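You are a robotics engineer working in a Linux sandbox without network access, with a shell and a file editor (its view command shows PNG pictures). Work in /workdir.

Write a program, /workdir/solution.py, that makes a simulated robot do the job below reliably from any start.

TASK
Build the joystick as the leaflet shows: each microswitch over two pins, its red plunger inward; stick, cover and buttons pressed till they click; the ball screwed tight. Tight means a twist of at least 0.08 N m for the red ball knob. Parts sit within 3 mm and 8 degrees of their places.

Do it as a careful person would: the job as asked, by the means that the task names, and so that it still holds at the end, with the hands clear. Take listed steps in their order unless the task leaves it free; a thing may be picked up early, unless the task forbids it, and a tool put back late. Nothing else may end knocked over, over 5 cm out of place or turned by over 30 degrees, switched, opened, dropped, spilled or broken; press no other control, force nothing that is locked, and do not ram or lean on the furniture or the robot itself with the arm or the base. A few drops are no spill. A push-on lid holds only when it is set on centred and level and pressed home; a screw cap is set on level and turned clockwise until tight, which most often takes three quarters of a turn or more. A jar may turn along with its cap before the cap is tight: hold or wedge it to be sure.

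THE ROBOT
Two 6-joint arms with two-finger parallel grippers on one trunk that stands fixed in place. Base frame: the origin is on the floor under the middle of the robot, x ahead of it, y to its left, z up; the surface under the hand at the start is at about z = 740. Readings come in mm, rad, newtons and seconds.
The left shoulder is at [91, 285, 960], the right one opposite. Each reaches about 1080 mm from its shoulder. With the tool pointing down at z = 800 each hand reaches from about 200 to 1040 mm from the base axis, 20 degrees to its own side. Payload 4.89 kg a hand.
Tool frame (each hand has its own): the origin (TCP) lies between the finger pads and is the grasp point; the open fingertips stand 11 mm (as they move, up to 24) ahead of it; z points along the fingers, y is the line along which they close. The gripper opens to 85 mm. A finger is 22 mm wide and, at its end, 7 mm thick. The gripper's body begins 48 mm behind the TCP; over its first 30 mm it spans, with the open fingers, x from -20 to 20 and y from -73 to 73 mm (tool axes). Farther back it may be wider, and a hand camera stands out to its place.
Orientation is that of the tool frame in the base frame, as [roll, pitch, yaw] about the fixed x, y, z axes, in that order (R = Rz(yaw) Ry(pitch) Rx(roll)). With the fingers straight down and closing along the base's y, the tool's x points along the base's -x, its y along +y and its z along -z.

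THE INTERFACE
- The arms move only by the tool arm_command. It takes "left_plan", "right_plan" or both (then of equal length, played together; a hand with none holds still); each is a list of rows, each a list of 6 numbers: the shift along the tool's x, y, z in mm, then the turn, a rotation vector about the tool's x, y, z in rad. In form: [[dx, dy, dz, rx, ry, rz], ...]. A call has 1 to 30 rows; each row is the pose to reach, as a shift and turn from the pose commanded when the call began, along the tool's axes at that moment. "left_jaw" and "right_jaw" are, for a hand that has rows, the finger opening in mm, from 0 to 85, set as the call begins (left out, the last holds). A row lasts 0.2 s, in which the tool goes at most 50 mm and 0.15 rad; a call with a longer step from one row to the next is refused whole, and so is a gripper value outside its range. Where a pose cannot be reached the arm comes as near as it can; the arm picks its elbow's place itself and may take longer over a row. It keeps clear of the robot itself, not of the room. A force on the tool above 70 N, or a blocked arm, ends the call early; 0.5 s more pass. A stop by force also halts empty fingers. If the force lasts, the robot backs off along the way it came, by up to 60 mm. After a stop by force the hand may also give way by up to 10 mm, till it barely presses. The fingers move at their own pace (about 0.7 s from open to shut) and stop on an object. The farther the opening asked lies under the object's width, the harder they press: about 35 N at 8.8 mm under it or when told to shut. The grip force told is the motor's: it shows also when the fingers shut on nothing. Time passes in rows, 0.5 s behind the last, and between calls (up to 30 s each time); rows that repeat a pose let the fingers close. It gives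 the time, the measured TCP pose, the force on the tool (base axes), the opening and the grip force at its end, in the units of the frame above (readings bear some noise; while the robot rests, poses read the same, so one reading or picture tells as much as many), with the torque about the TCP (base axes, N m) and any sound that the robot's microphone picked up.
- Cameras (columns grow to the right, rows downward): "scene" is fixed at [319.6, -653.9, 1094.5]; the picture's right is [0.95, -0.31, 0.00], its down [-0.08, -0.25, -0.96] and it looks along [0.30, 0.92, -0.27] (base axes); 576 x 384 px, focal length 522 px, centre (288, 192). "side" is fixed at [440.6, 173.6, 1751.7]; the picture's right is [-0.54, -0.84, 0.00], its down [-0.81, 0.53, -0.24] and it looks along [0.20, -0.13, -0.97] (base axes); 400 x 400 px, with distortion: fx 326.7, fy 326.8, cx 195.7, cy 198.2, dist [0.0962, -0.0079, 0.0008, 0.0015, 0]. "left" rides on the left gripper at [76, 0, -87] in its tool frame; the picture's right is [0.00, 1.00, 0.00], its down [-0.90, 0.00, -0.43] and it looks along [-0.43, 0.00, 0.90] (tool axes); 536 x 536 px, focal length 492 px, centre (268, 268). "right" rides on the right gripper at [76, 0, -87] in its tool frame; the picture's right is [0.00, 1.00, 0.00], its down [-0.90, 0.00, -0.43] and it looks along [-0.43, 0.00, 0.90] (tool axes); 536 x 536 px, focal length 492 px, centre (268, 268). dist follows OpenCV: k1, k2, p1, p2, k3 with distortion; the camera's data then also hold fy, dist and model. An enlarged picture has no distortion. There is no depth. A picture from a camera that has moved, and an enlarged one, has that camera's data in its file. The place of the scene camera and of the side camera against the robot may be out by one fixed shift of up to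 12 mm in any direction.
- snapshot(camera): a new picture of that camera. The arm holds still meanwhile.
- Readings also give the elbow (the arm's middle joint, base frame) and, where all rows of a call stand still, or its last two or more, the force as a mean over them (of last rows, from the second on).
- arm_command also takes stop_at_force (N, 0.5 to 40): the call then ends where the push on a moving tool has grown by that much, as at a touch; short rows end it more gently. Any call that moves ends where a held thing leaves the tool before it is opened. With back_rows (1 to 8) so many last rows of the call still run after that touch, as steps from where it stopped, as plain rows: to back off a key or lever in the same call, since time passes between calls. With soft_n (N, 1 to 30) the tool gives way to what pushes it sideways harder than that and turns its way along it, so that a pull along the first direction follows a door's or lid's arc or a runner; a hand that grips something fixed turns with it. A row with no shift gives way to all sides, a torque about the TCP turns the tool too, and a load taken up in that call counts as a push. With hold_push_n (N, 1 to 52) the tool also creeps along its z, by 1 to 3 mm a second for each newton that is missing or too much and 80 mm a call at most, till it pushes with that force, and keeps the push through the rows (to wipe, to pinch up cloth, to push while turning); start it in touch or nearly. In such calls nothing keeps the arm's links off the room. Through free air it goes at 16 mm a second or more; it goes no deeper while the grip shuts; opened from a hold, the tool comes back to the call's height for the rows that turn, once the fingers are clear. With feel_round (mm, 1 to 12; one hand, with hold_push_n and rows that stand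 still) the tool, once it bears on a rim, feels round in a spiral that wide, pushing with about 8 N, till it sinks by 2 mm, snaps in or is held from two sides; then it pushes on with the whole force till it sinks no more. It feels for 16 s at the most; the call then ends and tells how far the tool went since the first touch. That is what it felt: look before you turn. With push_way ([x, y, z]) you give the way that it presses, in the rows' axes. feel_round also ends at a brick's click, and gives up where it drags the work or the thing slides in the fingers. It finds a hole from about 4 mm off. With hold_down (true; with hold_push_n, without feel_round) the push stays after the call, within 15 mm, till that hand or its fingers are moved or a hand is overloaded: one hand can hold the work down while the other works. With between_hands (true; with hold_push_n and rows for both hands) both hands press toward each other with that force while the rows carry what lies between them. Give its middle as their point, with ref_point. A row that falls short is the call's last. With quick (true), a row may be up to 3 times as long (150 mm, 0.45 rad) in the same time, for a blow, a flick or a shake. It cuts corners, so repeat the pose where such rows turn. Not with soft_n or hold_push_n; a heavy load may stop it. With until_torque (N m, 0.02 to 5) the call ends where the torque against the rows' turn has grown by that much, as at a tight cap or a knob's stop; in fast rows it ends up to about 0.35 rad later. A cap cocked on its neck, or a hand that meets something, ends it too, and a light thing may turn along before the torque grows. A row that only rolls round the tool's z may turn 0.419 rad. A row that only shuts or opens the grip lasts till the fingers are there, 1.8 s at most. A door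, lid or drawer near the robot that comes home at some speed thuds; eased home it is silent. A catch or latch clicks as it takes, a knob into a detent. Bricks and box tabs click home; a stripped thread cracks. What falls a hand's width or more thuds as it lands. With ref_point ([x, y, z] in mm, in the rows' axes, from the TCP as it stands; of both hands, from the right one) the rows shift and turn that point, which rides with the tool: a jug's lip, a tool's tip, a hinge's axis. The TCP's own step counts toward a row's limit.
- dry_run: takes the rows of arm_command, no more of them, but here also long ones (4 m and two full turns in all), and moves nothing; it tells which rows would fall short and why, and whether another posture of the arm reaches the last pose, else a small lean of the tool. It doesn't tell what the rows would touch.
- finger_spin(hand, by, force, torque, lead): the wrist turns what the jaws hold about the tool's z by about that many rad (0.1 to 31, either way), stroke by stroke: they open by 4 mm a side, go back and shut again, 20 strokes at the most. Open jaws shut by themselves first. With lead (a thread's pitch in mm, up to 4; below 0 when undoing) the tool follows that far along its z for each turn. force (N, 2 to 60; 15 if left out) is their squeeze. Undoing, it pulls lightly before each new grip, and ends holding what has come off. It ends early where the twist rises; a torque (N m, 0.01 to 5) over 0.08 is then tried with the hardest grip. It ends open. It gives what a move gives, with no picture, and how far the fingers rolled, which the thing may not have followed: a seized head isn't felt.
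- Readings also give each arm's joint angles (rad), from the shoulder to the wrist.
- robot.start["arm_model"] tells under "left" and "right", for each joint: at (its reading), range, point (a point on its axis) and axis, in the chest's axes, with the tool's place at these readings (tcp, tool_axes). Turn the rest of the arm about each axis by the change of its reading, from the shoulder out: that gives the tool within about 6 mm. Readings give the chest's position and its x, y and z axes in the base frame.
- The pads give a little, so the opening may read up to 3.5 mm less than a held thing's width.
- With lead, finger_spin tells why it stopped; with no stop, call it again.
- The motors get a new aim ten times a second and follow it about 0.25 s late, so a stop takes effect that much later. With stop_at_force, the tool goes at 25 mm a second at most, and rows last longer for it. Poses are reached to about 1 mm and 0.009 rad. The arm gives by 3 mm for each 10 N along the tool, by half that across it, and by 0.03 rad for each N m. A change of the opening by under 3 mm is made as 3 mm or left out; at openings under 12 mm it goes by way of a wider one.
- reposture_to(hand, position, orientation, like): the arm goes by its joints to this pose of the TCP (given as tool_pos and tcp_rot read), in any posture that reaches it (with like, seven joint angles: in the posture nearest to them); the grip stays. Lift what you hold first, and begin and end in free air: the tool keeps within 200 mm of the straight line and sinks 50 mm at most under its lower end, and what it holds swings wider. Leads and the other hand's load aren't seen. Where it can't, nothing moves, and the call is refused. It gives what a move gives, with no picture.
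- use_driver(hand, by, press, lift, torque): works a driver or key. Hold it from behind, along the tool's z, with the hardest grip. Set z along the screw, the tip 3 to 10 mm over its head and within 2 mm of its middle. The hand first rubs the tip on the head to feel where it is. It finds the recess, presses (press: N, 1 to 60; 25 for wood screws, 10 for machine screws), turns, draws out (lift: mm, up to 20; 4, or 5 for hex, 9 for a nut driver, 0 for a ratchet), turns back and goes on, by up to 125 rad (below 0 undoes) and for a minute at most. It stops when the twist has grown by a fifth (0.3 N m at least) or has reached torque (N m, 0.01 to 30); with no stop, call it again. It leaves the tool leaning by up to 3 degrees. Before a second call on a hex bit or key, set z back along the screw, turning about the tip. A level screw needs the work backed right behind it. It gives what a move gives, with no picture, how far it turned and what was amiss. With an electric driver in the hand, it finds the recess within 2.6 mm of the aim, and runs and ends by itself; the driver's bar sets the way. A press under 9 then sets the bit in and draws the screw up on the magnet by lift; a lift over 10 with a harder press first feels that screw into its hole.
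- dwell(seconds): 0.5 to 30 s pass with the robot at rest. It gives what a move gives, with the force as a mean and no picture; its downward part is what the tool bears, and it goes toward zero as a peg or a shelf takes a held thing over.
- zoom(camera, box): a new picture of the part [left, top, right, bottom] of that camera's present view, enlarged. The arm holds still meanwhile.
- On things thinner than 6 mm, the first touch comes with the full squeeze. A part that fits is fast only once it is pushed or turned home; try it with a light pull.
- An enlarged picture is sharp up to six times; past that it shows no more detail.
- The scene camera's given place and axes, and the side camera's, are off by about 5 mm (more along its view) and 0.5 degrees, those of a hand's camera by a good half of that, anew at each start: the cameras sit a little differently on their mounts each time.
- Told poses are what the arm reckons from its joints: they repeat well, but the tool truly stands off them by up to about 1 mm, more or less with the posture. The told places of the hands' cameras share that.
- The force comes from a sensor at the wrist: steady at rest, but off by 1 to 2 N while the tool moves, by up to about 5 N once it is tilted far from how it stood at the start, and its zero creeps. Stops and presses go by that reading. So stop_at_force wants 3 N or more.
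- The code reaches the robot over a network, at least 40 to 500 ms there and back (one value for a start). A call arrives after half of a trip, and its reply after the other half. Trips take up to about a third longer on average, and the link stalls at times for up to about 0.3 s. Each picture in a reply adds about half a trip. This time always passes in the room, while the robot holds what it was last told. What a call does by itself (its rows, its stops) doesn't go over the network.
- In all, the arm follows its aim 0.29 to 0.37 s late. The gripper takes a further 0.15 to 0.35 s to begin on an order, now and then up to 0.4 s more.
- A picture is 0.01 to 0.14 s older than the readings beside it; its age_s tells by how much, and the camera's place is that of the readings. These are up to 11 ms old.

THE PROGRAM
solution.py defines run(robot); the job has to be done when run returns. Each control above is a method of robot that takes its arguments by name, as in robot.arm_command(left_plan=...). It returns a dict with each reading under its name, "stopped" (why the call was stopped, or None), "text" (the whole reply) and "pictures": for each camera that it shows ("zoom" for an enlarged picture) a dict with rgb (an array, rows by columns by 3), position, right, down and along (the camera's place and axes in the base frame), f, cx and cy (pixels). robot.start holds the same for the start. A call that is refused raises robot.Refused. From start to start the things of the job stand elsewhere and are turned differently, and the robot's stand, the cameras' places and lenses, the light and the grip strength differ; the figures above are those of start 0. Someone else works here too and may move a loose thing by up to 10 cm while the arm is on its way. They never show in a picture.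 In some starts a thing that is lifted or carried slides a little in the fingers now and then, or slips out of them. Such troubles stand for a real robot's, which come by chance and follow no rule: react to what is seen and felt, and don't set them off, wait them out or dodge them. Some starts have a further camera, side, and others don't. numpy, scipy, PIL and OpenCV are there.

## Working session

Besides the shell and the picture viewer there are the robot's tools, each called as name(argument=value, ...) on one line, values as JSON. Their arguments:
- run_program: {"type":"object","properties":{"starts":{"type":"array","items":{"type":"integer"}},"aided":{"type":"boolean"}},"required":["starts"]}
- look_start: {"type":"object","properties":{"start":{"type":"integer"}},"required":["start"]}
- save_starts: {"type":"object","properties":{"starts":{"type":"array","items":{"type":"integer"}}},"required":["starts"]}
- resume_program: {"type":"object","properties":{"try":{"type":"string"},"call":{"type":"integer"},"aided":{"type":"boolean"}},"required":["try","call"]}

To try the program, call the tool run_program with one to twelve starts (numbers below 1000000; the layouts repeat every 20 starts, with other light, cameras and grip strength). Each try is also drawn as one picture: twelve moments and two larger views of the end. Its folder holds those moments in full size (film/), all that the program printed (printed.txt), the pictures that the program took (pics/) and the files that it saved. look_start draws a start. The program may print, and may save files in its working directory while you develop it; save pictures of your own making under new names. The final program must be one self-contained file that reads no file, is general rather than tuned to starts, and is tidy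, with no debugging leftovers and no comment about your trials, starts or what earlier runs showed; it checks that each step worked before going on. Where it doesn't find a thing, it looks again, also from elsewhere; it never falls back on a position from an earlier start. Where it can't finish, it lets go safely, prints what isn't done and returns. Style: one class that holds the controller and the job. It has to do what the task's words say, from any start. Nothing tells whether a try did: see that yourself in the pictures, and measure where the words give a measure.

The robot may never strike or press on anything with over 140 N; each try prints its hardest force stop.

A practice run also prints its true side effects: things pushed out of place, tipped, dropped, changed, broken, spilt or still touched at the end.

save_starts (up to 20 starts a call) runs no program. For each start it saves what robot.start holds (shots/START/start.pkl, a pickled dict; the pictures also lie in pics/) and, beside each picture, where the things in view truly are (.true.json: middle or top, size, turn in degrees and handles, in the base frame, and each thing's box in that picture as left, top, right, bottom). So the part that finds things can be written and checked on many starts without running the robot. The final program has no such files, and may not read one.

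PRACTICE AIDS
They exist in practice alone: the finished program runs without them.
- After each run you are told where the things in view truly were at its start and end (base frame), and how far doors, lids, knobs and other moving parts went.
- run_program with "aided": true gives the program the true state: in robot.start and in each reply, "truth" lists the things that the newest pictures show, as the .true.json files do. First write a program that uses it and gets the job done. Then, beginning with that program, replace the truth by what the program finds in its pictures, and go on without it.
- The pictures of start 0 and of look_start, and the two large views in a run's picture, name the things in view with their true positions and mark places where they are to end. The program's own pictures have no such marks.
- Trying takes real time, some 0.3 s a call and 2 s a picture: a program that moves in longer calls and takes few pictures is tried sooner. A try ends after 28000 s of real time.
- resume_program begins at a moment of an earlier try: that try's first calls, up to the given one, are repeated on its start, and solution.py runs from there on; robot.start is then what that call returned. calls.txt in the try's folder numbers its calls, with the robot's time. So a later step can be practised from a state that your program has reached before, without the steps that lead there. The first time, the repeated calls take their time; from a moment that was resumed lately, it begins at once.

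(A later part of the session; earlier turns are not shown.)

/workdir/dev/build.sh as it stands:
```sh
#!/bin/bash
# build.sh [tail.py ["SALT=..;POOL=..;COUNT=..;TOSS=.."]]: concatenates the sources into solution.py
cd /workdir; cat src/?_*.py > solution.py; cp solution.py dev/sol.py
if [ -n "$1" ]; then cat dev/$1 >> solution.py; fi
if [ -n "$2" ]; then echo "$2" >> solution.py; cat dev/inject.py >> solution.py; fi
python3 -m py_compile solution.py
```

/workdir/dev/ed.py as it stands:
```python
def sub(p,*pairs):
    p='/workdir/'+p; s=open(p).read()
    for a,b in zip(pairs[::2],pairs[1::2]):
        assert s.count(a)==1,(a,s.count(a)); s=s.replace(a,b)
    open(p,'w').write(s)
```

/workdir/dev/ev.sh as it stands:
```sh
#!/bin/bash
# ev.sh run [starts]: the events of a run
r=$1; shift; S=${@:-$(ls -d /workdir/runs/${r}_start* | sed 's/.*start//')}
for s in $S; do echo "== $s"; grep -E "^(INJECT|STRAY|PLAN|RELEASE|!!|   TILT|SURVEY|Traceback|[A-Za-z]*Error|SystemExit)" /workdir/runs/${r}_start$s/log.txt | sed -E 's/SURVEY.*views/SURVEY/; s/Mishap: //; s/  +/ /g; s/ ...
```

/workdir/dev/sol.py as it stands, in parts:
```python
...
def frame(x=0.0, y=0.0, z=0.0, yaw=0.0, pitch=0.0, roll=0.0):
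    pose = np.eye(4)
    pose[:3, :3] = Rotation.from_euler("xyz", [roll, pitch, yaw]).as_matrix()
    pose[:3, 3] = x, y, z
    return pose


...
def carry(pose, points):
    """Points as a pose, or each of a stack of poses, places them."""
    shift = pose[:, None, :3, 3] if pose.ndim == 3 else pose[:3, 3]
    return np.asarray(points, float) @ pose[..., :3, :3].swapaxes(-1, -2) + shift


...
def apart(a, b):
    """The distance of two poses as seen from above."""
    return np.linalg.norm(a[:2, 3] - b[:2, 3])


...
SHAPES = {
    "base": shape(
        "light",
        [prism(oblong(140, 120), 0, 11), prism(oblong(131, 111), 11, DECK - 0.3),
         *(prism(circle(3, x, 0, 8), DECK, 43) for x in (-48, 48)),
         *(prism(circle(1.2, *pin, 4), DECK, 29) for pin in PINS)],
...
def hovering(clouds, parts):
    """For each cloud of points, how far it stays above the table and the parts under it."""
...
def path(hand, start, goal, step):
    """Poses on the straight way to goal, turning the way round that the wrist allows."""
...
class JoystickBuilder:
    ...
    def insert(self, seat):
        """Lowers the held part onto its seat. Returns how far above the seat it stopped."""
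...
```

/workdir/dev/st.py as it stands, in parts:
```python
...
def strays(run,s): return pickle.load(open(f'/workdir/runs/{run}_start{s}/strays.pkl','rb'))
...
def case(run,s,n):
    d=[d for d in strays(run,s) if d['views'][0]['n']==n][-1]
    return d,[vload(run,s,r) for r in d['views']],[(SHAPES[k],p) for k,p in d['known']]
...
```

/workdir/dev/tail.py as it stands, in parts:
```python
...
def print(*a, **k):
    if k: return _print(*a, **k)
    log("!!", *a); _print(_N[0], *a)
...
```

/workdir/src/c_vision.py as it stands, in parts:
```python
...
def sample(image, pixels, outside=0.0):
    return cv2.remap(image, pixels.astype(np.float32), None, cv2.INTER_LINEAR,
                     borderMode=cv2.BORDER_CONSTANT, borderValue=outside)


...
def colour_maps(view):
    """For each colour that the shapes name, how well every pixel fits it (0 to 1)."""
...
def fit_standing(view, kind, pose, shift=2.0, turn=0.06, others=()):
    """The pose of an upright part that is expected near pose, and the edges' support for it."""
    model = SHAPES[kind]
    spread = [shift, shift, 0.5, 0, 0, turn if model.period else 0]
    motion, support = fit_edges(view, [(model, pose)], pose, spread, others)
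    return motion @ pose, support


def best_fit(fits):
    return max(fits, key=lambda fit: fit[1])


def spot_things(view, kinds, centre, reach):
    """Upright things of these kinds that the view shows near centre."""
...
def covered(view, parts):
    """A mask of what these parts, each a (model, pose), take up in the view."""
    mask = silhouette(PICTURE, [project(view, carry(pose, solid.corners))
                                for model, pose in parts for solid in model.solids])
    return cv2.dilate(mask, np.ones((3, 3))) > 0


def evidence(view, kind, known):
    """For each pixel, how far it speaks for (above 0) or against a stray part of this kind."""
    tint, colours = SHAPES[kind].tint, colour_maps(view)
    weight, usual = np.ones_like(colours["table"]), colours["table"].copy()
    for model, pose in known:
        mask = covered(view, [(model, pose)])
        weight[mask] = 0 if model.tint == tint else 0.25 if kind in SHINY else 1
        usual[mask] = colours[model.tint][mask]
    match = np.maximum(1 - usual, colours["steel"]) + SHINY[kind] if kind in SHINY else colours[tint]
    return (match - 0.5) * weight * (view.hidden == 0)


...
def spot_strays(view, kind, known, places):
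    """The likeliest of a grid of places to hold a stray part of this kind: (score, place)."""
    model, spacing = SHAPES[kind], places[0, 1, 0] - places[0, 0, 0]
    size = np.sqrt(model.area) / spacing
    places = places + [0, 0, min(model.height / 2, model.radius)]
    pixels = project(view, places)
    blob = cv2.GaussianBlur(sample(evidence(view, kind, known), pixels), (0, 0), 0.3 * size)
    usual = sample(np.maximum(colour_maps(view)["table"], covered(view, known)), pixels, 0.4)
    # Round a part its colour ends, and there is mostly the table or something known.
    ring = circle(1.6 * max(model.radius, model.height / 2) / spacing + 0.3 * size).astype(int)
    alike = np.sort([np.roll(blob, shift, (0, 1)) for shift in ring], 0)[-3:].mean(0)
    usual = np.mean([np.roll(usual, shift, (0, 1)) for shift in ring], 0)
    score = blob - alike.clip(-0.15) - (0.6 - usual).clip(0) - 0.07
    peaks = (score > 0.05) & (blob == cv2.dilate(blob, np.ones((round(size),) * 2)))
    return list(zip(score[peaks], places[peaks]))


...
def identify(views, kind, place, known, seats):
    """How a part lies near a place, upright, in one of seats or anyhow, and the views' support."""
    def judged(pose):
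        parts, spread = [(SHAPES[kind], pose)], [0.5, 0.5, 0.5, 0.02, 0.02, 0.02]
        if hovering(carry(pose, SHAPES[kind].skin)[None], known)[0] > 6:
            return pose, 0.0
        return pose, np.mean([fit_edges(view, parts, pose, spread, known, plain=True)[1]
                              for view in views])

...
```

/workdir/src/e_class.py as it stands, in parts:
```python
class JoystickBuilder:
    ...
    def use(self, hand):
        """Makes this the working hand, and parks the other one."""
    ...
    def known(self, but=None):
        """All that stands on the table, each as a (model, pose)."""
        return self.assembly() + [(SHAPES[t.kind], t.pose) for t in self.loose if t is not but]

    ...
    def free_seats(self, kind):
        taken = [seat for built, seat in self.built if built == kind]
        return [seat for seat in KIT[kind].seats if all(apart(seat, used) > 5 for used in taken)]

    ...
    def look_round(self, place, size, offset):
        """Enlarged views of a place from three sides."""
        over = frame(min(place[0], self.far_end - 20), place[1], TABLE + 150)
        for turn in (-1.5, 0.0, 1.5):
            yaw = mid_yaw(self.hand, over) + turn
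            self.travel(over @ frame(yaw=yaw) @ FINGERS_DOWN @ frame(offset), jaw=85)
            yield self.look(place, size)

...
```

View /workdir/runs/017_start36/film.png

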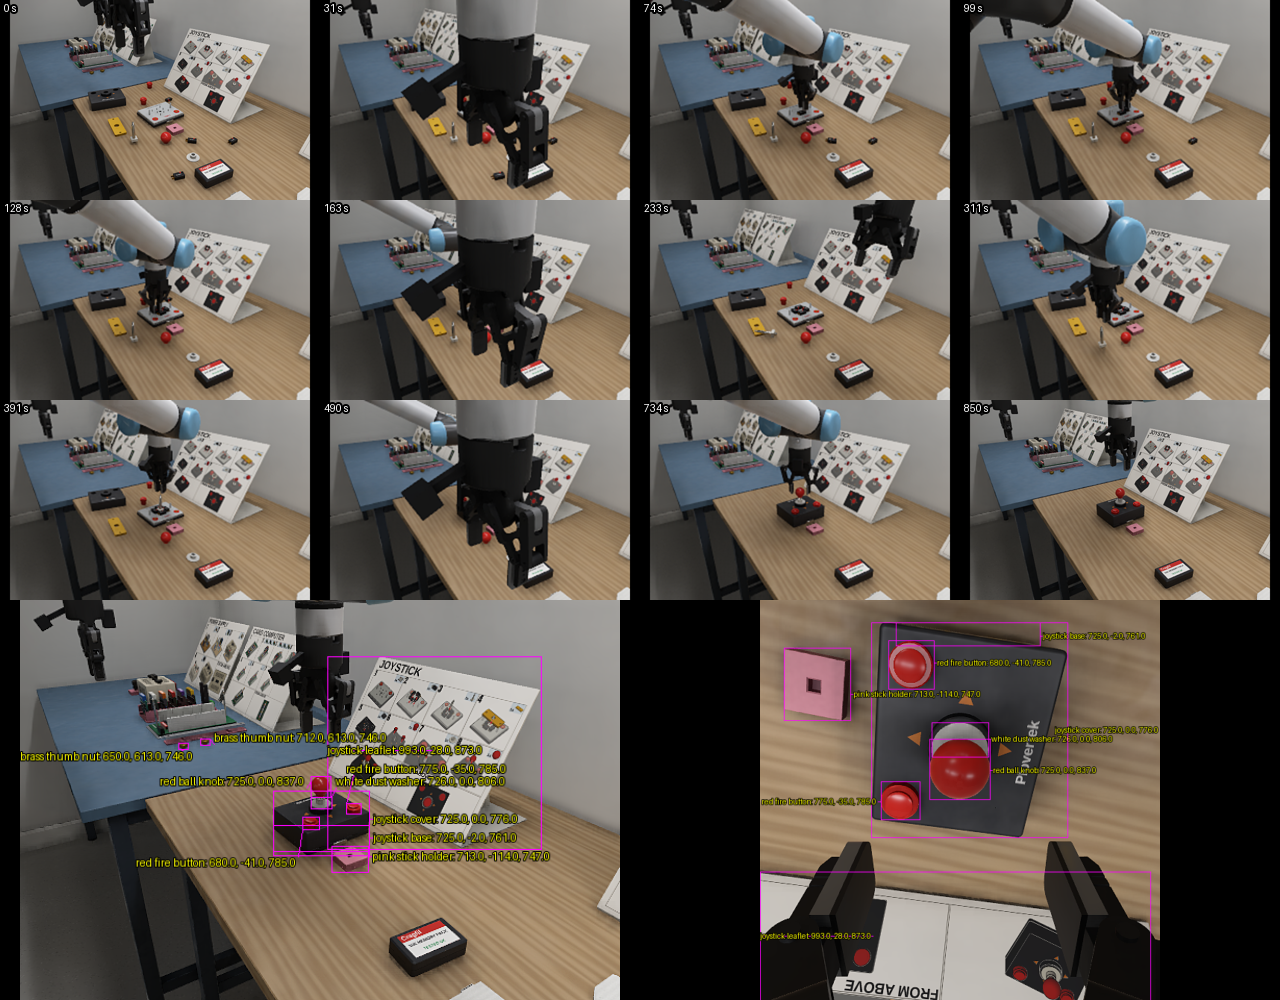

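```bash
cd /workdir; cp solution.py /tmp/solution_017.py; mkdir -p /tmp/src_017; cp src/* /tmp/src_017/; ls runs/017_start36 | head; cat runs/017_start36/printed.txt; cd dev; OMP_NUM_THREADS=1 FIT=1 NOEV=1 timeout 300 python3 st.py 016 21 230
```

```text
calls.txt
film
film.png
pics
printed.txt
solution.py
Mishap: the stick slipped out.
Mishap: the cover is not where it was.
230 switch [756.  58. 760.] [807.8  64.  758.5] 119 0.69
```

View /tmp/m.png

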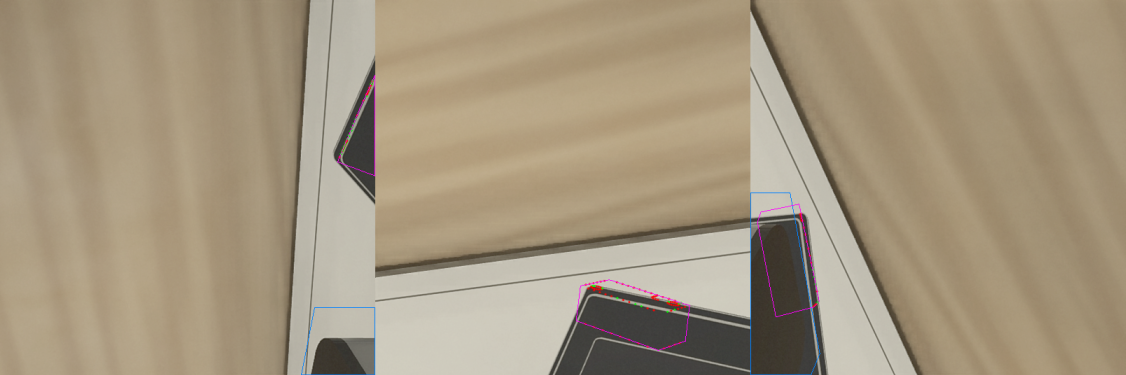

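```bash
cd /workdir; cat dev/ed.py; python3 - <<'E'
import sys; sys.path.insert(0,'dev')
from ed import sub
sub('src/c_vision.py',
'''def evidence(view, kind, known):''',
'''def usual_ground(view, known):
    """For each pixel, how surely it shows the table or one of the known parts."""
    return np.maximum(colour_maps(view)["table"], covered(view, known))


def ground_round(view, part, known):
    """How much of a band round a part shows the table or something known, as no drawing has it."""
    distance = cv2.distanceTransform(np.uint8(~covered(view, [part])), cv2.DIST_L2, 3)
    band = (distance > 5) & (distance < 30) & (view.hidden == 0)
    return usual_ground(view, known)[band].sum() / (band.sum() + 1)


def evidence(view, kind, known):''',
'''    usual = sample(np.maximum(colour_maps(view)["table"], covered(view, known)), pixels, 0.4)
''','''    usual = sample(usual_ground(view, known), pixels, 0.4)
''')
E
dev/build.sh; cd dev; cat > t8.py <<'E'
from st import *
import glob
rows=[]
for f in sorted(glob.glob('/workdir/runs/01[3-9]_start*/strays.pkl')):
    run,s=f.split('/')[-2].split('_start')
    try: D=strays(run,s)
    except Exception as e: continue
    for d in D:
        if d['sup']<0.45: continue
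        try: _,V,K=case(run,s,d['views'][0]['n'])
        except Exception as e: continue
        m=SHAPES[d['kind']]; g=[ground_round(v,(m,d['P']),K) for v in V]
        c=(d['P']@m.middle)[:3,3]
        rows.append((np.mean(g),f"{run} {s} {d['views'][0]['n']} {d['kind']} sup {d['sup']:.2f} g {np.round(g,2)} off {np.linalg.norm((c-d['place'])[:2]):.0f} at {c.round()}"))
rows.sort()
for r in rows[:22]: print(r[1])
print(len(rows))
print(sorted(int(r[1].split('off ')[1].split()[0]) for r in rows))
E
OMP_NUM_THREADS=1 timeout 500 python3 t8.py
```

```text
def sub(p,*pairs):
    p='/workdir/'+p; s=open(p).read()
    for a,b in zip(pairs[::2],pairs[1::2]):
        assert s.count(a)==1,(a,s.count(a)); s=s.replace(a,b)
    open(p,'w').write(s)
016 21 167 switch sup 0.75 g [0. 0. 0.] off 21 at [790.  94. 773.]
016 21 200 switch sup 0.64 g [0. 0. 0.] off 41 at [788.  75. 768.]
016 21 230 switch sup 0.75 g [0. 0. 0.] off 49 at [804.  67. 767.]
015 14 338 switch sup 0.51 g [0.   0.97 0.44] off 34 at [354.  90. 772.]
015 22 245 cover sup 0.97 g [0.67 0.89 0.71] off 1 at [ 419. -199.  762.]
014 7 124 switch sup 0.63 g [0.58 1.   0.71] off 58 at [426. 236. 773.]
014 7 165 switch sup 0.52 g [0.98 0.77 0.73] off 5 at [503. 204. 751.]
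016 14 311 button sup 0.76 g [0.86 0.85 0.79] off 3 at [ 837. -299.  754.]
014 7 356 cover sup 1.00 g [0.87 0.86 0.88] off 2 at [646. 389. 762.]
015 16 241 cover sup 1.00 g [0.97 0.91 0.93] off 0 at [ 830. -234.  762.]
016 23 322 cover sup 0.99 g [1.   0.95 0.91] off 0 at [503. 293. 762.]
016 18 79 switch sup 0.98 g [0.95 0.97 0.95] off 1 at [444. -34. 745.]
016 30 140 switch sup 0.88 g [0.95 0.98 0.95] off 1 at [528. -54. 747.]
016 18 170 switch sup 1.00 g [0.95 0.98 0.95] off 1 at [ 431. -113.  745.]
016 24 61 switch sup 0.97 g [0.96 0.96 0.97] off 1 at [513. -80. 745.]
015 6 233 plate sup 0.97 g [0.96 1.   0.93] off 0 at [479. -55. 744.]
016 18 135 switch sup 1.00 g [0.95 0.99 0.95] off 0 at [ 456. -101.  746.]
016 24 137 switch sup 0.98 g [0.97 0.95 0.97] off 1 at [392. -90. 745.]
014 15 253 stick sup 0.46 g [1.   0.95 0.94] off 6 at [506. -60. 781.]
016 30 48 switch sup 0.92 g [0.97 0.95 0.97] off 1 at [539.  -0. 745.]
016 30 60 switch sup 0.78 g [0.95 0.99 0.96] off 1 at [ 485. -137.  747.]
016 25 49 switch sup 0.99 g [0.96 0.96 0.98] off 1 at [610. -37. 745.]
151
[0, 0, 0, 0, 0, 0, 0, 0, 0, 0, 0, 0, 0, 0, 0, 0, 0, 0, 0, 0, 0, 0, 0, 0, 1, 1, 1, 1, 1, 1, 1, 1, 1, 1, 1, 1, 1, 1, 1, 1, 1, 1, 1, 1, 1, 1, 1, 1, 1, 1, 1, 1, 1, 1, 1, 1, 1, 1, 1, 1, 1, 1, 1, 1, 1, 1, 1, 1, 1, 1, 1, 2, 2, 2, 2, 2, 2, 2, 2, 2, 2, 2, 2, 2, 2, 2, 3, 3, 3, 3, 3, 3, 3, 4, 4, 4, 4, 4, 4, 5, 5, 5, 5, 5, 6, 6, 6, 7, 7, 8, 9, 10, 11, 15, 15, 16, 16, 20, 21, 21, 21, 21, 21, 22, 23, 24, 24, 24, 24, 25, 25, 25, 27, 27, 27, 27, 28, 30, 30, 30, 31, 31, 31, 34, 36, 37, 41, 43, 49, 58, 84]
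```

```bash
cd /workdir; python3 - <<'E'
import sys; sys.path.insert(0,'dev')
from ed import sub
sub('src/c_vision.py',
'''        if hovering(carry(pose, SHAPES[kind].skin)[None], known)[0] > 6:
            return pose, 0.0
''','''        if (hovering(carry(pose, SHAPES[kind].skin)[None], known)[0] > 6
                or np.median([ground_round(view, *parts, known) for view in views]) < 0.35):
            return pose, 0.0
''',
'''"""How much of a band round a part shows the table or something known, as no drawing has it."""''',
'''"""How much of a band round a part is usual ground; round a printed picture it is none."""''')
sub('src/e_class.py',
'''        model = SHAPES[kind]
        self.use("left" if place[1] > 0 else "right")
        views = list(self.look_round(place, max(2 * model.radius, model.height) + 70, 40))
        seats = [self.base @ seat for seat in self.free_seats(kind)]
        pose, support = identify(views, kind, place, self.known(), seats)
        if support < 0.52:
''','''        model = SHAPES[kind]
        seats = [self.base @ seat for seat in self.free_seats(kind)]
        self.use("left" if place[1] > 0 else "right")
        for _ in range(2):
            views = list(self.look_round(place, max(2 * model.radius, model.height) + 70, 40))
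            pose, support = identify(views, kind, place, self.known(), seats)
            if support < 0.3 or apart(pose @ model.middle, frame(*place)) < 30:
                break
            place = (pose @ model.middle)[:3, 3]
        if support < 0.52:
''')
E
dev/build.sh; cd dev; export OMP_NUM_THREADS=1; FIT=1 NOEV=1 timeout 300 python3 st.py 016 21 230 200 167; time timeout 280 python3 mock.py 2 3 4 5 2>&1 | uniq | tail; DROP=1 timeout 200 python3 mock.py 2 3 4 5 2>&1 | uniq | tail -40
```

```text
230 switch [756.  58. 760.] [807.9  62.7 763.4] 102 0.0
200 switch [761. 106. 760.] [800.6  78.6 760.1] 76 0.0
167 switch [800.  76. 745.] [814.5  56.5 745.1] 2 0.0
2 11 217 1.8
3 11 217 2.0
4 11 219 2.2
5 11 218 2.2
Mishap: the washer slipped out.
Mishap: the ball slipped out.
   take ball right lean 140 w 34.0 tilt 24 -> tilt 72 lean 68 drop 0 [ 511. -153.] head -101
   take ball right lean 65 w 34.0 tilt 10 -> tilt 54 lean 1 drop 0 [ 467. -174.] head -103
2 11 528 27.2
Mishap: the switch slipped out.
   take switch left lean 180 w 16.0 tilt 15 -> tilt 72 lean 93 drop 0 [ 505. -157.] head 69
   take switch right lean 90 w 16.0 tilt 10 -> tilt 68 lean 12 drop 0 [516. -55.] head -90
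Mishap: the switch slipped out.
   take switch right lean 180 w 16.0 tilt 15 -> tilt 72 lean 93 drop 0 [ 455. -107.] head -97
   take switch right lean 90 w 16.0 tilt 30 -> tilt 30 lean 30 drop 0 [ 479. -153.] head 90
Mishap: the cover slipped out.
Mishap: the ball slipped out.
   take ball left lean 140 w 34.0 tilt 20 -> tilt 54 lean 66 drop 0 [484. 273.] head 115
   take ball left lean 65 w 34.0 tilt 35 -> tilt 30 lean 0 drop 0 [528. 294.] head -72
3 11 479 53.6
Mishap: the switch slipped out.
   take switch left lean 180 w 16.0 tilt 15 -> tilt 72 lean 93 drop 0 [405. 191.] head 112
   take switch left lean 90 w 16.0 tilt 30 -> tilt 30 lean 30 drop 0 [407. 189.] head -84
Mishap: the cover slipped out.
Mishap: the button slipped out.
   take button left lean 81 w 27.6 tilt 16 -> tilt 64 lean 1 drop 0 [503. 222.] head 112
Mishap: the button slipped out.
   take button left lean 180 w 22.8 tilt 25 -> tilt 64 lean 91 drop 0 [521. 227.] head 111
   take button left lean 81 w 27.6 tilt 16 -> tilt 64 lean 1 drop 0 [491. 246.] head 116
Mishap: the button slipped out.
   take button left lean 81 w 27.6 tilt 5 -> tilt 72 lean 8 drop 0 [478. 212.] head 112
Mishap: the ball slipped out.
   take ball left lean 140 w 34.0 tilt 14 -> tilt 64 lean 66 drop 0 [522. 238.] head 111
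   take ball left lean 65 w 34.0 tilt 30 -> tilt 30 lean 5 drop 0 [491. 260.] head -76
Mishap: the ball slipped out.
4 11 766 44.5
Mishap: the switch slipped out.
   take switch left lean 90 w 16.0 tilt 15 -> tilt 62 lean 13 drop 0 [ 685. -137.] head 74
Mishap: the switch slipped out.
   take switch left lean 90 w 16.0 tilt 15 -> tilt 62 lean 13 drop 0 [ 516. -173.] head 67
Mishap: the plate slipped out.
Mishap: the washer slipped out.
   take washer left lean 180 w 38.0 tilt 40 -> tilt 72 lean 68 drop 0 [611. 225.] head 110
5 11 429 11.7
real	0m8.662s
user	0m8.155s
sys	0m0.494s
```

```bash
cd /workdir; grep -n "^SALT" runs/016_start21/solution.py runs/015_start6/solution.py; L=$(grep "^SALT" runs/016_start21/solution.py); dev/build.sh tail.py "$L"
```

```text
runs/016_start21/solution.py:1747:SALT=0;POOL=range(11);COUNT=3;TOSS=0.3
runs/015_start6/solution.py:1734:SALT=0;POOL=range(11);COUNT=3;TOSS=0.45
```

run_program(starts=[21,25,20,37,38,39], aided=true)

```text
start 21: the program ran to its end; ended at 932 s after 407 calls; force stops 0; side effects: none; picture: runs/018_start21/film.png
truly, at the start (base frame, mm): joystick base middle [543.0, -42.0, 761.0], turned -86.0 degrees; microswitch middle [628.0, -345.0, 745.0], turned -137.0 degrees; microswitch middle [512.0, -261.0, 745.0], turned 162.0 degrees; microswitch middle [416.0, -145.0, 745.0], turned -162.0 degrees; microswitch middle [362.0, -197.0, 745.0], turned 31.0 degrees; yellow gate plate middle [678.0, -236.0, 744.0], turned 78.0 degrees; white dust washer middle [656.0, 19.0, 746.0], turned 90.0 degrees; steel stick middle [493.0, -217.0, 778.0], turned 19.0 degrees; joystick cover middle [437.0, 140.0, 764.0], turned 93.0 degrees; red fire button middle [572.0, 163.0, 755.0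], turned -68.0 degrees; red fire button middle [648.0, 131.0, 755.0], turned -163.0 degrees; red ball knob middle [388.0, -77.0, 758.0], turned -26.0 degrees; pink stick holder middle [563.0, -164.0, 747.0], turned -90.0 degrees; black memory pack middle [525.0, -395.0, 753.0], turned -4.0 degrees; joystick leaflet middle [855.0, -40.0, 873.0], turned -96.0 degrees; white mailer left inner wall middle [495.0, -491.0, 741.0], turned to 0.0 degrees (shut 90.0, open 0.0)
truly, at the end (base frame, mm): joystick base middle [543.0, -41.0, 761.0], turned -86.0 degrees; microswitch middle [520.0, -33.0, 766.0], turned -84.0 degrees; microswitch middle [561.0, -49.0, 766.0], turned 94.0 degrees; microswitch middle [549.0, -20.0, 766.0], turned -176.0 degrees; microswitch middle [532.0, -62.0, 766.0], turned 5.0 degrees; yellow gate plate middle [541.0, -41.0, 775.0], turned 94.0 degrees; white dust washer middle [541.0, -41.0, 806.0], turned -21.0 degrees; steel stick middle [541.0, -41.0, 791.0], turned 0.0 degrees; joystick cover middle [541.0, -41.0, 776.0], turned -86.0 degrees; red fire button middle [582.0, -86.0, 785.0], turned -94.0 degrees; red fire button middle [575.0, 9.0, 785.0], turned -174.0 degrees; red ball knob middle [541.0, -42.0, 837.0], turned -41.0 degrees; pink stick holder middle [563.0, -164.0, 747.0], turned -90.0 degrees; brass thumb nut middle [500.0, 563.0, 746.0], turned 90.0 degrees; brass thumb nut middle [562.0, 563.0, 746.0], turned 90.0 degrees; holding bar middle [590.0, 627.0, 758.0], turned -90.0 degrees
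truly, parts that move: white mailer left inner wall turns from 90 (shut) to 0 (open) degrees: 0 at the start, 0 to 0 on the way, 0 at the end; white mailer left wall top turns from 90 (shut) to 0 (open) degrees: 0 at the start, 0 to 0 on the way, 0 at the end; white mailer left back ear turns from 90 (shut) to 0 (open) degrees: 0 at the start, 0 to 0 on the way, 0 at the end
52 Mishap: the switch slipped out.
118 Mishap: the fingers missed the switch.
190 Mishap: the plate slipped out.
337 Mishap: the washer slipped out.
407 built 11 calls 407 t 932.2 wall 805 MB 465

start 25: the program ran to its end; ended at 338 s after 145 calls; force stops 0; side effects: none; picture: runs/018_start25/film.png
truly, at the start (base frame, mm): joystick base middle [653.0, 65.0, 761.0], turned -85.0 degrees; microswitch middle [513.0, -240.0, 745.0], turned 136.0 degrees; microswitch middle [792.0, -57.0, 745.0], turned -63.0 degrees; microswitch middle [557.0, -135.0, 745.0], turned -18.0 degrees; microswitch middle [660.0, -132.0, 745.0], turned -54.0 degrees; yellow gate plate middle [780.0, 221.0, 744.0], turned -95.0 degrees; white dust washer middle [604.0, -212.0, 746.0], turned 130.0 degrees; steel stick middle [515.0, -6.0, 778.0], turned -24.0 degrees; joystick cover middle [602.0, 248.0, 764.0], turned 108.0 degrees; red fire button middle [484.0, 79.0, 755.0], turned 32.0 degrees; red fire button middle [768.0, 113.0, 755.0], turned -63.0 degrees; red ball knob middle [780.0, 16.0, 758.0], turned -138.0 degrees; black memory pack middle [625.0, -295.0, 753.0], turned -4.0 degrees; joystick leaflet middle [949.0, 99.0, 873.0], turned -91.0 degrees; white mailer left inner wall middle [595.0, -391.0, 741.0], turned to 0.0 degrees (shut 90.0, open 0.0); white mailer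 left wall top middle [595.0, -420.0, 741.0], turned to 0.0 degrees (shut 90.0, open 0.0)
truly, at the end (base frame, mm): joystick base middle [681.0, 52.0, 761.0], turned -85.0 degrees; microswitch middle [686.0, 73.0, 766.0], turned -175.0 degrees; microswitch middle [699.0, 45.0, 766.0], turned 95.0 degrees; microswitch middle [618.0, -28.0, 745.0], turned -25.0 degrees; microswitch middle [671.0, 31.0, 766.0], turned 6.0 degrees; yellow gate plate middle [780.0, 221.0, 744.0], turned -95.0 degrees; white dust washer middle [604.0, -212.0, 746.0], turned 130.0 degrees; steel stick middle [515.0, -65.0, 778.0], turned -110.0 degrees; joystick cover middle [602.0, 248.0, 764.0], turned 108.0 degrees; red fire button middle [484.0, 79.0, 755.0], turned 32.0 degrees; red fire button middle [768.0, 113.0, 755.0], turned -63.0 degrees; red ball knob middle [780.0, 16.0, 758.0], turned -138.0 degrees; black memory pack middle [625.0, -295.0, 753.0], turned -4.0 degrees; pink stick holder middle [663.0, -64.0, 747.0], turned -90.0 degrees
truly, parts that move: white mailer left inner wall turns from 90 (shut) to 0 (open) degrees: 0 at the start, 0 to 0 on the way, 0 at the end; white mailer left wall top turns from 90 (shut) to 0 (open) degrees: 0 at the start, 0 to 0 on the way, 0 at the end; white mailer left front ear turns from 90 (shut) to 0 (open) degrees: -0 at the start, -0 to -0 on the way, -0 at the end; white mailer front wall turns from 90 (shut) to 0 (open) degrees: 0 at the start, 0 to 0 on the way, 0 at the end; white mailer left outer wall turns from 90 (shut) to 0 (open) degrees: -0 at the start, -0 to -0 on the way, -0 at the end; white mailer left back ear turns from 90 (shut) to 0 (open) degrees: 0 at the start, 0 to 0 on the way, 0 at the end; white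 mailer left lid wing turns from 90 (shut) to 0 (open) degrees: 0 at the start, 0 to 0 on the way, 0 at the end
28 Mishap: the switch slipped out.
127 Mishap: there is no room to grip the switch.
130 Mishap: there is no room to grip the switch.
133 Mishap: there is no room to grip the switch.
136 Mishap: there is no room to grip the switch.
139 Mishap: there is no room to grip the switch.
142 Mishap: there is no room to grip the switch.
145 Mishap: there is no room to grip the switch.
145 Not built in: switch, stick, plate, cover, button, button, washer, ball
145 built 3 calls 145 t 332.9 wall 318 MB 458

start 20: the program ran to its end; ended at 1099 s after 457 calls; force stops 0; side effects: none; picture: runs/018_start20/film.png
truly, at the start (base frame, mm): joystick base middle [644.0, 113.0, 761.0], turned -102.0 degrees; microswitch middle [784.0, -30.0, 745.0], turned 39.0 degrees; microswitch middle [518.0, 142.0, 745.0], turned 70.0 degrees; microswitch middle [552.0, -108.0, 745.0], turned 148.0 degrees; microswitch middle [553.0, -3.0, 745.0], turned -86.0 degrees; yellow gate plate middle [759.0, 64.0, 744.0], turned -90.0 degrees; white dust washer middle [494.0, -2.0, 746.0], turned 9.0 degrees; steel stick middle [774.0, -141.0, 778.0], turned -81.0 degrees; joystick cover middle [586.0, 326.0, 764.0], turned 26.0 degrees; red fire button middle [762.0, 315.0, 755.0], turned -139.0 degrees; red fire button middle [754.0, 374.0, 755.0], turned -63.0 degrees; red ball knob middle [642.0, -126.0, 758.0], turned -26.0 degrees; black memory pack middle [625.0, -245.0, 753.0], turned -4.0 degrees; pink stick holder middle [663.0, -14.0, 747.0], turned -90.0 degrees; white mailer left inner wall middle [595.0, -341.0, 741.0], turned to 0.0 degrees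 (shut 90.0, open 0.0); white mailer left wall top middle [595.0, -370.0, 741.0], turned to 0.0 degrees (shut 90.0, open 0.0)
truly, at the end (base frame, mm): joystick base middle [644.0, 113.0, 761.0], turned -102.0 degrees; microswitch middle [660.0, 99.0, 766.0], turned 77.0 degrees; microswitch middle [629.0, 96.0, 766.0], turned -11.0 degrees; microswitch middle [625.0, 127.0, 766.0], turned -101.0 degrees; microswitch middle [656.0, 130.0, 766.0], turned 167.0 degrees; yellow gate plate middle [642.0, 113.0, 775.0], turned -102.0 degrees; white dust washer middle [642.0, 113.0, 806.0], turned 26.0 degrees; steel stick middle [642.0, 113.0, 791.0], turned -16.0 degrees; joystick cover middle [642.0, 113.0, 776.0], turned -102.0 degrees; red fire button middle [690.0, 152.0, 785.0], turned -136.0 degrees; red fire button middle [669.0, 58.0, 785.0], turned -75.0 degrees; red ball knob middle [642.0, 113.0, 837.0], turned 118.0 degrees; pink stick holder middle [663.0, -14.0, 747.0], turned -90.0 degrees; joystick leaflet middle [966.0, 152.0, 873.0], turned -76.0 degrees; brass thumb nut middle [600.0, 713.0, 746.0], turned 90.0 degrees; brass thumb nut middle [662.0, 713.0, 746.0], turned 90.0 degrees
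truly, parts that move: white mailer left inner wall turns from 90 (shut) to 0 (open) degrees: 0 at the start, 0 to 0 on the way, 0 at the end; white mailer left wall top turns from 90 (shut) to 0 (open) degrees: 0 at the start, 0 to 0 on the way, 0 at the end; white mailer front wall turns from 90 (shut) to 0 (open) degrees: 0 at the start, 0 to 0 on the way, 0 at the end; white mailer left front ear turns from 90 (shut) to 0 (open) degrees: -0 at the start, -0 to -0 on the way, -0 at the end; white mailer left outer wall turns from 90 (shut) to 0 (open) degrees: -0 at the start, -0 to -0 on the way, -0 at the end; white mailer left back ear turns from 90 (shut) to 0 (open) degrees: 0 at the start, 0 to 0 on the way, 0 at the end; white mailer left lid wing turns from 90 (shut) to 0 (open) degrees: 0 at the start, 0 to 0 on the way, 0 at the end
71 Mishap: the switch slipped out.
130 Mishap: the switch slipped out.
209 Mishap: the plate is not where it was.
248 Mishap: the cover slipped out.
391 Mishap: the ball slipped out.
457 built 11 calls 457 t 1098.7 wall 926 MB 462

start 37: the program ran to its end; ended at 1237 s after 485 calls; force stops 0; side effects: none; picture: runs/018_start37/film.png
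truly, at the start (base frame, mm): joystick base middle [632.0, -69.0, 761.0], turned -100.0 degrees; microswitch middle [586.0, -275.0, 745.0], turned -174.0 degrees; microswitch middle [462.0, -4.0, 745.0], turned 117.0 degrees; microswitch middle [471.0, -71.0, 745.0], turned 110.0 degrees; microswitch middle [740.0, -165.0, 745.0], turned 89.0 degrees; yellow gate plate middle [769.0, -34.0, 744.0], turned -104.0 degrees; white dust washer middle [700.0, -348.0, 746.0], turned -51.0 degrees; steel stick middle [585.0, -335.0, 778.0], turned -100.0 degrees; joystick cover middle [584.0, 163.0, 764.0], turned 176.0 degrees; red fire button middle [780.0, 84.0, 755.0], turned 50.0 degrees; red fire button middle [729.0, 71.0, 755.0], turned -10.0 degrees; red ball knob middle [497.0, -212.0, 758.0], turned 88.0 degrees; black memory pack middle [625.0, -445.0, 753.0], turned -4.0 degrees; white mailer left inner wall middle [595.0, -541.0, 741.0], turned to 0.0 degrees (shut 90.0, open 0.0); white mailer left wall top middle [595.0, -570.0, 741.0], turned to 0.0 degrees (shut 90.0, open 0.0); pink stick holder middle [663.0, -214.0, 747.0], turned -90.0 degrees
truly, at the end (base frame, mm): joystick base middle [632.0, -69.0, 761.0], turned -100.0 degrees; microswitch middle [648.0, -82.0, 766.0], turned 80.0 degrees; microswitch middle [643.0, -51.0, 766.0], turned 168.0 degrees; microswitch middle [612.0, -56.0, 766.0], turned -101.0 degrees; microswitch middle [617.0, -87.0, 766.0], turned -10.0 degrees; yellow gate plate middle [630.0, -69.0, 775.0], turned -101.0 degrees; white dust washer middle [630.0, -69.0, 806.0], turned -33.0 degrees; steel stick middle [630.0, -69.0, 791.0], turned -104.0 degrees; joystick cover middle [630.0, -69.0, 776.0], turned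 -100.0 degrees; red fire button middle [659.0, -123.0, 785.0], turned 25.0 degrees; red fire button middle [676.0, -29.0, 785.0], turned -54.0 degrees; red ball knob middle [630.0, -69.0, 837.0], turned 103.0 degrees; pink stick holder middle [663.0, -214.0, 747.0], turned -90.0 degrees; joystick leaflet middle [962.0, -41.0, 873.0], turned -100.0 degrees; black memory pack middle [625.0, -445.0, 753.0], turned -4.0 degrees
truly, parts that move: white mailer left inner wall turns from 90 (shut) to 0 (open) degrees: 0 at the start, 0 to 0 on the way, 0 at the end; white mailer left wall top turns from 90 (shut) to 0 (open) degrees: 0 at the start, 0 to 0 on the way, 0 at the end; white mailer left front ear turns from 90 (shut) to 0 (open) degrees: -0 at the start, -0 to -0 on the way, -0 at the end
152 Mishap: the plate slipped out.
229 Mishap: there is no room to grip the plate.
267 Mishap: the cover slipped out.
347 Mishap: the button slipped out.
485 built 11 calls 485 t 1236.5 wall 995 MB 471

start 38: the program ran to its end; ended at 1204 s after 470 calls; force stops 0; side effects: none; picture: runs/018_start38/film.png
truly, at the start (base frame, mm): joystick base middle [531.0, 65.0, 761.0], turned -91.0 degrees; microswitch middle [519.0, -171.0, 745.0], turned -29.0 degrees; microswitch middle [497.0, -77.0, 745.0], turned 88.0 degrees; microswitch middle [408.0, -86.0, 745.0], turned -163.0 degrees; microswitch middle [387.0, 108.0, 745.0], turned -115.0 degrees; yellow gate plate middle [671.0, 24.0, 744.0], turned -102.0 degrees; white dust washer middle [583.0, -143.0, 746.0], turned 145.0 degrees; steel stick middle [423.0, -5.0, 778.0], turned -140.0 degrees; joystick cover middle [521.0, 357.0, 764.0], turned 9.0 degrees; red fire button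 middle [613.0, 201.0, 755.0], turned 150.0 degrees; red fire button middle [406.0, 299.0, 755.0], turned 177.0 degrees; red ball knob middle [549.0, 181.0, 758.0], turned 131.0 degrees; black memory pack middle [525.0, -295.0, 753.0], turned -4.0 degrees; pink stick holder middle [563.0, -64.0, 747.0], turned -90.0 degrees; white mailer left inner wall middle [495.0, -391.0, 741.0], turned to 0.0 degrees (shut 90.0, open 0.0); white mailer left wall top middle [495.0, -420.0, 741.0], turned to 0.0 degrees (shut 90.0, open 0.0)
truly, at the end (base frame, mm): joystick base middle [530.0, 64.0, 761.0], turned -91.0 degrees; microswitch middle [518.0, 44.0, 766.0], turned 0.0 degrees; microswitch middle [509.0, 74.0, 766.0], turned -91.0 degrees; microswitch middle [538.0, 83.0, 766.0], turned 177.0 degrees; microswitch middle [548.0, 54.0, 766.0], turned 88.0 degrees; yellow gate plate middle [528.0, 64.0, 775.0], turned -91.0 degrees; white dust washer middle [528.0, 64.0, 806.0], turned 158.0 degrees; steel stick middle [528.0, 64.0, 791.0], turned 175.0 degrees; joystick cover middle [528.0, 64.0, 776.0], turned -91.0 degrees; red fire button middle [565.0, 15.0, 785.0], turned 119.0 degrees; red fire button middle [567.0, 111.0, 785.0], turned 160.0 degrees; red ball knob middle [528.0, 64.0, 837.0], turned -172.0 degrees; pink stick holder middle [563.0, -64.0, 747.0], turned -90.0 degrees; white mailer left front ear middle [413.0, -455.0, 741.0], turned to -0.0 degrees (shut 90.0, open 0.0); white mailer left outer wall middle [495.0, -450.0, 741.0], turned to -0.0 degrees (shut 90.0, open 0.0); white mailer left wall top middle [495.0, -420.0, 741.0], turned to 0.0 degrees (shut 90.0, open 0.0)
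truly, parts that move: white mailer left inner wall turns from 90 (shut) to 0 (open) degrees: 0 at the start, 0 to 0 on the way, 0 at the end; white mailer left wall top turns from 90 (shut) to 0 (open) degrees: 0 at the start, 0 to 0 on the way, 0 at the end; white mailer left front ear turns from 90 (shut) to 0 (open) degrees: -0 at the start, -0 to -0 on the way, -0 at the end; white mailer left outer wall turns from 90 (shut) to 0 (open) degrees: -0 at the start, -0 to -0 on the way, -0 at the end; white mailer front wall turns from 90 (shut) to 0 (open) degrees: 0 at the start, 0 to 0 on the way, 0 at the end; white mailer left lid wing turns from 90 (shut) to 0 (open) degrees: 0 at the start, 0 to 0 on the way, 0 at the end; white mailer left back ear turns from 90 (shut) to 0 (open) degrees: 0 at the start, 0 to 0 on the way, 0 at the end
71 Mishap: the switch slipped out.
245 Mishap: the plate slipped out.
298 Mishap: the cover slipped out.
440 Mishap: no ball is to be seen.
470 built 11 calls 470 t 1203.6 wall 1116 MB 690

start 39: the program ran to its end; ended at 792 s after 375 calls; force stops 0; side effects: none; picture: runs/018_start39/film.png
truly, at the start (base frame, mm): joystick base middle [700.0, -29.0, 761.0], turned 146.0 degrees; microswitch middle [496.0, -170.0, 745.0], turned 97.0 degrees; microswitch middle [546.0, -94.0, 745.0], turned -7.0 degrees; microswitch middle [581.0, 24.0, 745.0], turned 91.0 degrees; microswitch middle [658.0, -321.0, 745.0], turned 28.0 degrees; yellow gate plate middle [837.0, -287.0, 744.0], turned 129.0 degrees; white dust washer middle [514.0, 20.0, 746.0], turned -133.0 degrees; steel stick middle [463.0, -86.0, 778.0], turned 3.0 degrees; joystick cover middle [649.0, 186.0, 764.0], turned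 -3.0 degrees; red fire button middle [787.0, 127.0, 755.0], turned 125.0 degrees; red fire button middle [772.0, 230.0, 755.0], turned -39.0 degrees; red ball knob middle [560.0, -156.0, 758.0], turned -116.0 degrees; pink stick holder middle [663.0, -164.0, 747.0], turned -90.0 degrees; black memory pack middle [625.0, -395.0, 753.0], turned -4.0 degrees; brass thumb nut middle [600.0, 563.0, 746.0], turned 90.0 degrees; brass thumb nut middle [662.0, 563.0, 746.0], turned 90.0 degrees
truly, at the end (base frame, mm): joystick base middle [700.0, -29.0, 761.0], turned 146.0 degrees; microswitch middle [682.0, -39.0, 766.0], turned -34.0 degrees; microswitch middle [690.0, -8.0, 766.0], turned -124.0 degrees; microswitch middle [720.0, -16.0, 766.0], turned 147.0 degrees; microswitch middle [712.0, -47.0, 766.0], turned 57.0 degrees; yellow gate plate middle [701.0, -28.0, 775.0], turned 146.0 degrees; white dust washer middle [701.0, -28.0, 806.0], turned -105.0 degrees; steel stick middle [701.0, -27.0, 791.0], turned -38.0 degrees; joystick cover middle [701.0, -27.0, 776.0], turned 146.0 degrees; red fire button middle [640.0, -32.0, 785.0], turned 10.0 degrees; red fire button middle [720.0, -86.0, 785.0], turned -72.0 degrees; red ball knob middle [701.0, -27.0, 837.0], turned -109.0 degrees; pink stick holder middle [663.0, -164.0, 747.0], turned -90.0 degrees; joystick leaflet middle [956.0, 12.0, 873.0], turned -82.0 degrees; brass thumb nut middle [600.0, 563.0, 746.0], turned 90.0 degrees; brass thumb nut middle [662.0, 563.0, 746.0], turned 90.0 degrees
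truly, parts that move: white mailer left front ear turns from 90 (shut) to 0 (open) degrees: -0 at the start, -0 to -0 on the way, -0 at the end; white mailer left inner wall turns from 90 (shut) to 0 (open) degrees: 0 at the start, 0 to 0 on the way, 0 at the end; white mailer left wall top turns from 90 (shut) to 0 (open) degrees: 0 at the start, 0 to 0 on the way, 0 at the end; white mailer left outer wall turns from 90 (shut) to 0 (open) degrees: -0 at the start, -0 to -0 on the way, -0 at the end; white mailer left lid wing turns from 90 (shut) to 0 (open) degrees: 0 at the start, 0 to 0 on the way, 0 at the end
135 Mishap: the plate slipped out.
230 Mishap: the button slipped out.
302 Mishap: the washer slipped out.
375 built 11 calls 375 t 792.3 wall 690 MB 467
```

```bash
cd /workdir; N=40 dev/ev.sh 018 25 37 38 21
```

```text
== 25
SURVEY 2 missing {}
INJECT slip switch 5 6
!! the switch slipped out.
SURVEY 10 missing {switch: 1}
STRAY 47 switch [621 -31 745] 8s -> [620.3 -30.2 745.4] lean 4 sup 0.99
 TILT microswitch [687.0, 74.0, 794.0] 5
PLAN switch lean 0 None
PLAN push switch False None
PLAN stick lean 0 (right, 10, 12, tilt 0)
RELEASE stick lean 0 tool 0 [515 -65 790]
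STRAY 123 stick [515 -65 781] 10s -> [515.2 -65.1 777.9] lean 0 sup 0.97
PLAN switch lean 0 None
PLAN push switch False None
!! there is no room to grip the switch.
SURVEY 2 missing {}
PLAN switch lean 0 None
PLAN push switch False None
!! there is no room to grip the switch.
SURVEY 2 missing {}
PLAN switch lean 0 None
PLAN push switch False None
!! there is no room to grip the switch.
SURVEY 2 missing {}
PLAN switch lean 0 None
PLAN push switch False None
!! there is no room to grip the switch.
SURVEY 2 missing {}
PLAN switch lean 0 None
PLAN push switch False None
!! there is no room to grip the switch.
SURVEY 2 missing {}
PLAN switch lean 0 None
PLAN push switch False None
!! there is no room to grip the switch.
SURVEY 2 missing {}
PLAN switch lean 0 None
PLAN push switch False None
!! there is no room to grip the switch.
!! Not built in: switch, stick, plate, cover, button, button, washer, ball
!! built 3 calls 145 t 332.9 wall 318 MB 458
== 37
SURVEY 2 missing {}
PLAN switch lean 0 (right, 35, 12, tilt 5)
RELEASE switch lean 3 tool 2 [483 -78 767]
STRAY 93 switch [479 -78 746] 8s -> [477 -74.1 745.1] lean 3 sup 0.99
INJECT slip plate 3 4
!! the plate slipped out.
SURVEY 10 missing {plate: 1}
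STRAY 171 plate [725 -47 744] 9s -> [724.7 -47 744.5] lean 1 sup 0.99
PLAN plate lean 0 None
PLAN push plate True [ 725.84 -106.37 744.17]
STRAY 184 plate [ 726 -106 744] 7s -> [726.5 -99.5 744.1] lean 1 sup 0.97
PLAN plate lean 0 None
PLAN push plate True [724.98 -40.3 744 ]
STRAY 197 plate [725 -40 744] 7s -> [721.4 -42.7 744.1] lean 0 sup 0.98
PLAN plate lean 0 None
PLAN push plate True [ 727.15 -101.06 743.91]
STRAY 211 plate [ 727 -101 744] 6s -> [726.7 -94.4 743.8] lean 0 sup 0.97
PLAN plate lean 0 None
PLAN push plate True [ 732.78 -152.97 744.08]
STRAY 225 plate [ 733 -153 744] 3s -> [ 732.8 -151.6 744.1] lean 0 sup 1.00
!! there is no room to grip the plate.
SURVEY 2 missing {}
INJECT slip cover 8 11
!! the cover slipped out.
 TILT joystick cover [676.0, 8.0, 783.0] 17
SURVEY 10 missing {cover: 1, button: 1}
STRAY 285 cover [678 24 764] 7s -> [676.4 7.9 782.7] lean 16 sup 0.96
STRAY 291 button [742 76 754] 6s -> [737.3 78.1 754.3] lean 1 sup 0.87
PLAN cover lean 16 (left, 44, 12, tilt 12)
RELEASE cover lean 1 tool 4 [600 151 799]
STRAY 309 cover [600 151 762] 4s -> [599.7 150.1 763.9] lean 0 sup 0.98
INJECT toss button
!! the button slipped out.
 TILT red fire button [650.0, 101.0, 753.0] 81
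SURVEY 10 missing {button: 1}
STRAY 366 button [650 102 754] 4s -> [649.5 100.8 753 ] lean 81 sup 0.74
PLAN button lean 81 (left, 27.6, 12, tilt 11)
RELEASE button lean 2 tool 68 [610 150 768]
STRAY 385 button [612 138 758] 5s -> [611.4 139 754.5] lean 0 sup 0.91
!! built 11 calls 485 t 1236.5 wall 995 MB 471
== 38
SURVEY 2 missing {}
INJECT slip switch 3 4
!! the switch slipped out.
 TILT microswitch [541.0, -28.0, 745.0] 180
SURVEY 10 missing {switch: 1}
STRAY 90 switch [544 -28 745] 6s -> [544.7 -26.4 745.9] lean 175 sup 0.93
PLAN switch lean 175 (right, 35, 12, tilt 5)
RELEASE switch lean 180 tool 0 [ 459 -101 769]
 TILT microswitch [458.0, -99.0, 745.0] 180
STRAY 107 switch [ 456 -102 747] 4s -> [ 456.4 -101.2 745.7] lean 175 sup 0.84
PLAN switch lean 175 (left, 16, 12, tilt 25)
RELEASE switch lean 90 tool 60 [ 465 -140 775]
 TILT microswitch [457.0, -161.0, 757.0] 90
STRAY 129 switch [ 455 -161 755] 4s -> [ 456.2 -160.5 754.6] lean 91 sup 0.89
PLAN switch lean 91 (right, 16, 12, tilt 11)
RELEASE switch lean 10 tool 70 [ 427 -134 761]
STRAY 148 switch [ 430 -114 747] 7s -> [ 430.5 -113.8 746.3] lean 8 sup 0.93
PLAN switch lean 8 (right, 18.4, 12, tilt 3)
RELEASE switch lean 1 tool 4 [ 464 -146 770]
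STRAY 166 switch [ 466 -150 748] 5s -> [ 466.3 -149.2 746 ] lean 2 sup 0.97
INJECT slip plate 0 4
!! the plate slipped out.
SURVEY 10 missing {plate: 1}
STRAY 264 plate [633 33 744] 7s -> [633 35.1 744.6] lean 1 sup 1.00
INJECT slip cover 9 13
!! the cover slipped out.
 TILT joystick cover [517.0, 127.0, 793.0] 27
SURVEY 10 missing {cover: 1, ball: 1}
STRAY 316 cover [528 148 764] 33s -> [517 126.3 792.7] lean 27 sup 0.97
STRAY 322 ball [525 82 760] 42s -> [564.5 42.6 805.6] lean 61 sup 0.45
STRAY 328 ball [565 42 806] 61s -> [564.5 8.9 751.8] lean 146 sup 0.27
STRAY 335 ball [560 -66 758] 49s -> [556.6 -73.2 770.1] lean 68 sup 0.27
PLAN cover lean 27 (left, 44, 12, tilt 22)
RELEASE cover lean 1 tool 4 [540 331 800]
STRAY 353 cover [540 330 763] 4s -> [539.4 329.2 764 ] lean 0 sup 1.00
!! no ball is to be seen.
SURVEY 2 missing {}
!! built 11 calls 470 t 1203.6 wall 1116 MB 690
== 21
SURVEY 2 missing {}
INJECT slip switch 5 6
!! the switch slipped out.
SURVEY 10 missing {switch: 1}
STRAY 71 switch [ 465 -110 745] 7s -> [ 464.9 -109.5 745.4] lean 2 sup 0.98
PLAN switch lean 0 (right, 16, 12, tilt 0)
!! the fingers missed the switch.
SURVEY 10 missing {switch: 1}
STRAY 137 switch [ 474 -302 745] 4s -> [ 474.9 -302 745.2] lean 5 sup 0.98
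INJECT slip plate 4 6
!! the plate slipped out.
 TILT yellow gate plate [619.0, -124.0, 752.0] 14
SURVEY 10 missing {plate: 1}
STRAY 209 plate [ 623 -124 744] 3s -> [ 620 -124.1 751 ] lean 13 sup 0.99
PLAN plate lean 13 None
PLAN push plate True [ 608.23 -182.73 750.58]
STRAY 221 plate [ 608 -183 751] 4s -> [ 620.5 -180.6 744.1] lean 1 sup 1.00
PLAN plate lean 0 (right, 40, 12, tilt 0)
RELEASE plate lean 2 tool 2 [ 413 -204 767]
STRAY 238 plate [ 419 -235 746] 3s -> [ 419 -234.7 743.9] lean 0 sup 1.00
INJECT slip washer 3 4
!! the washer slipped out.
SURVEY 10 missing {washer: 1}
STRAY 356 washer [633 -24 744] 5s -> [632.5 -23 745.5] lean 0 sup 0.99
!! built 11 calls 407 t 932.2 wall 805 MB 465
```

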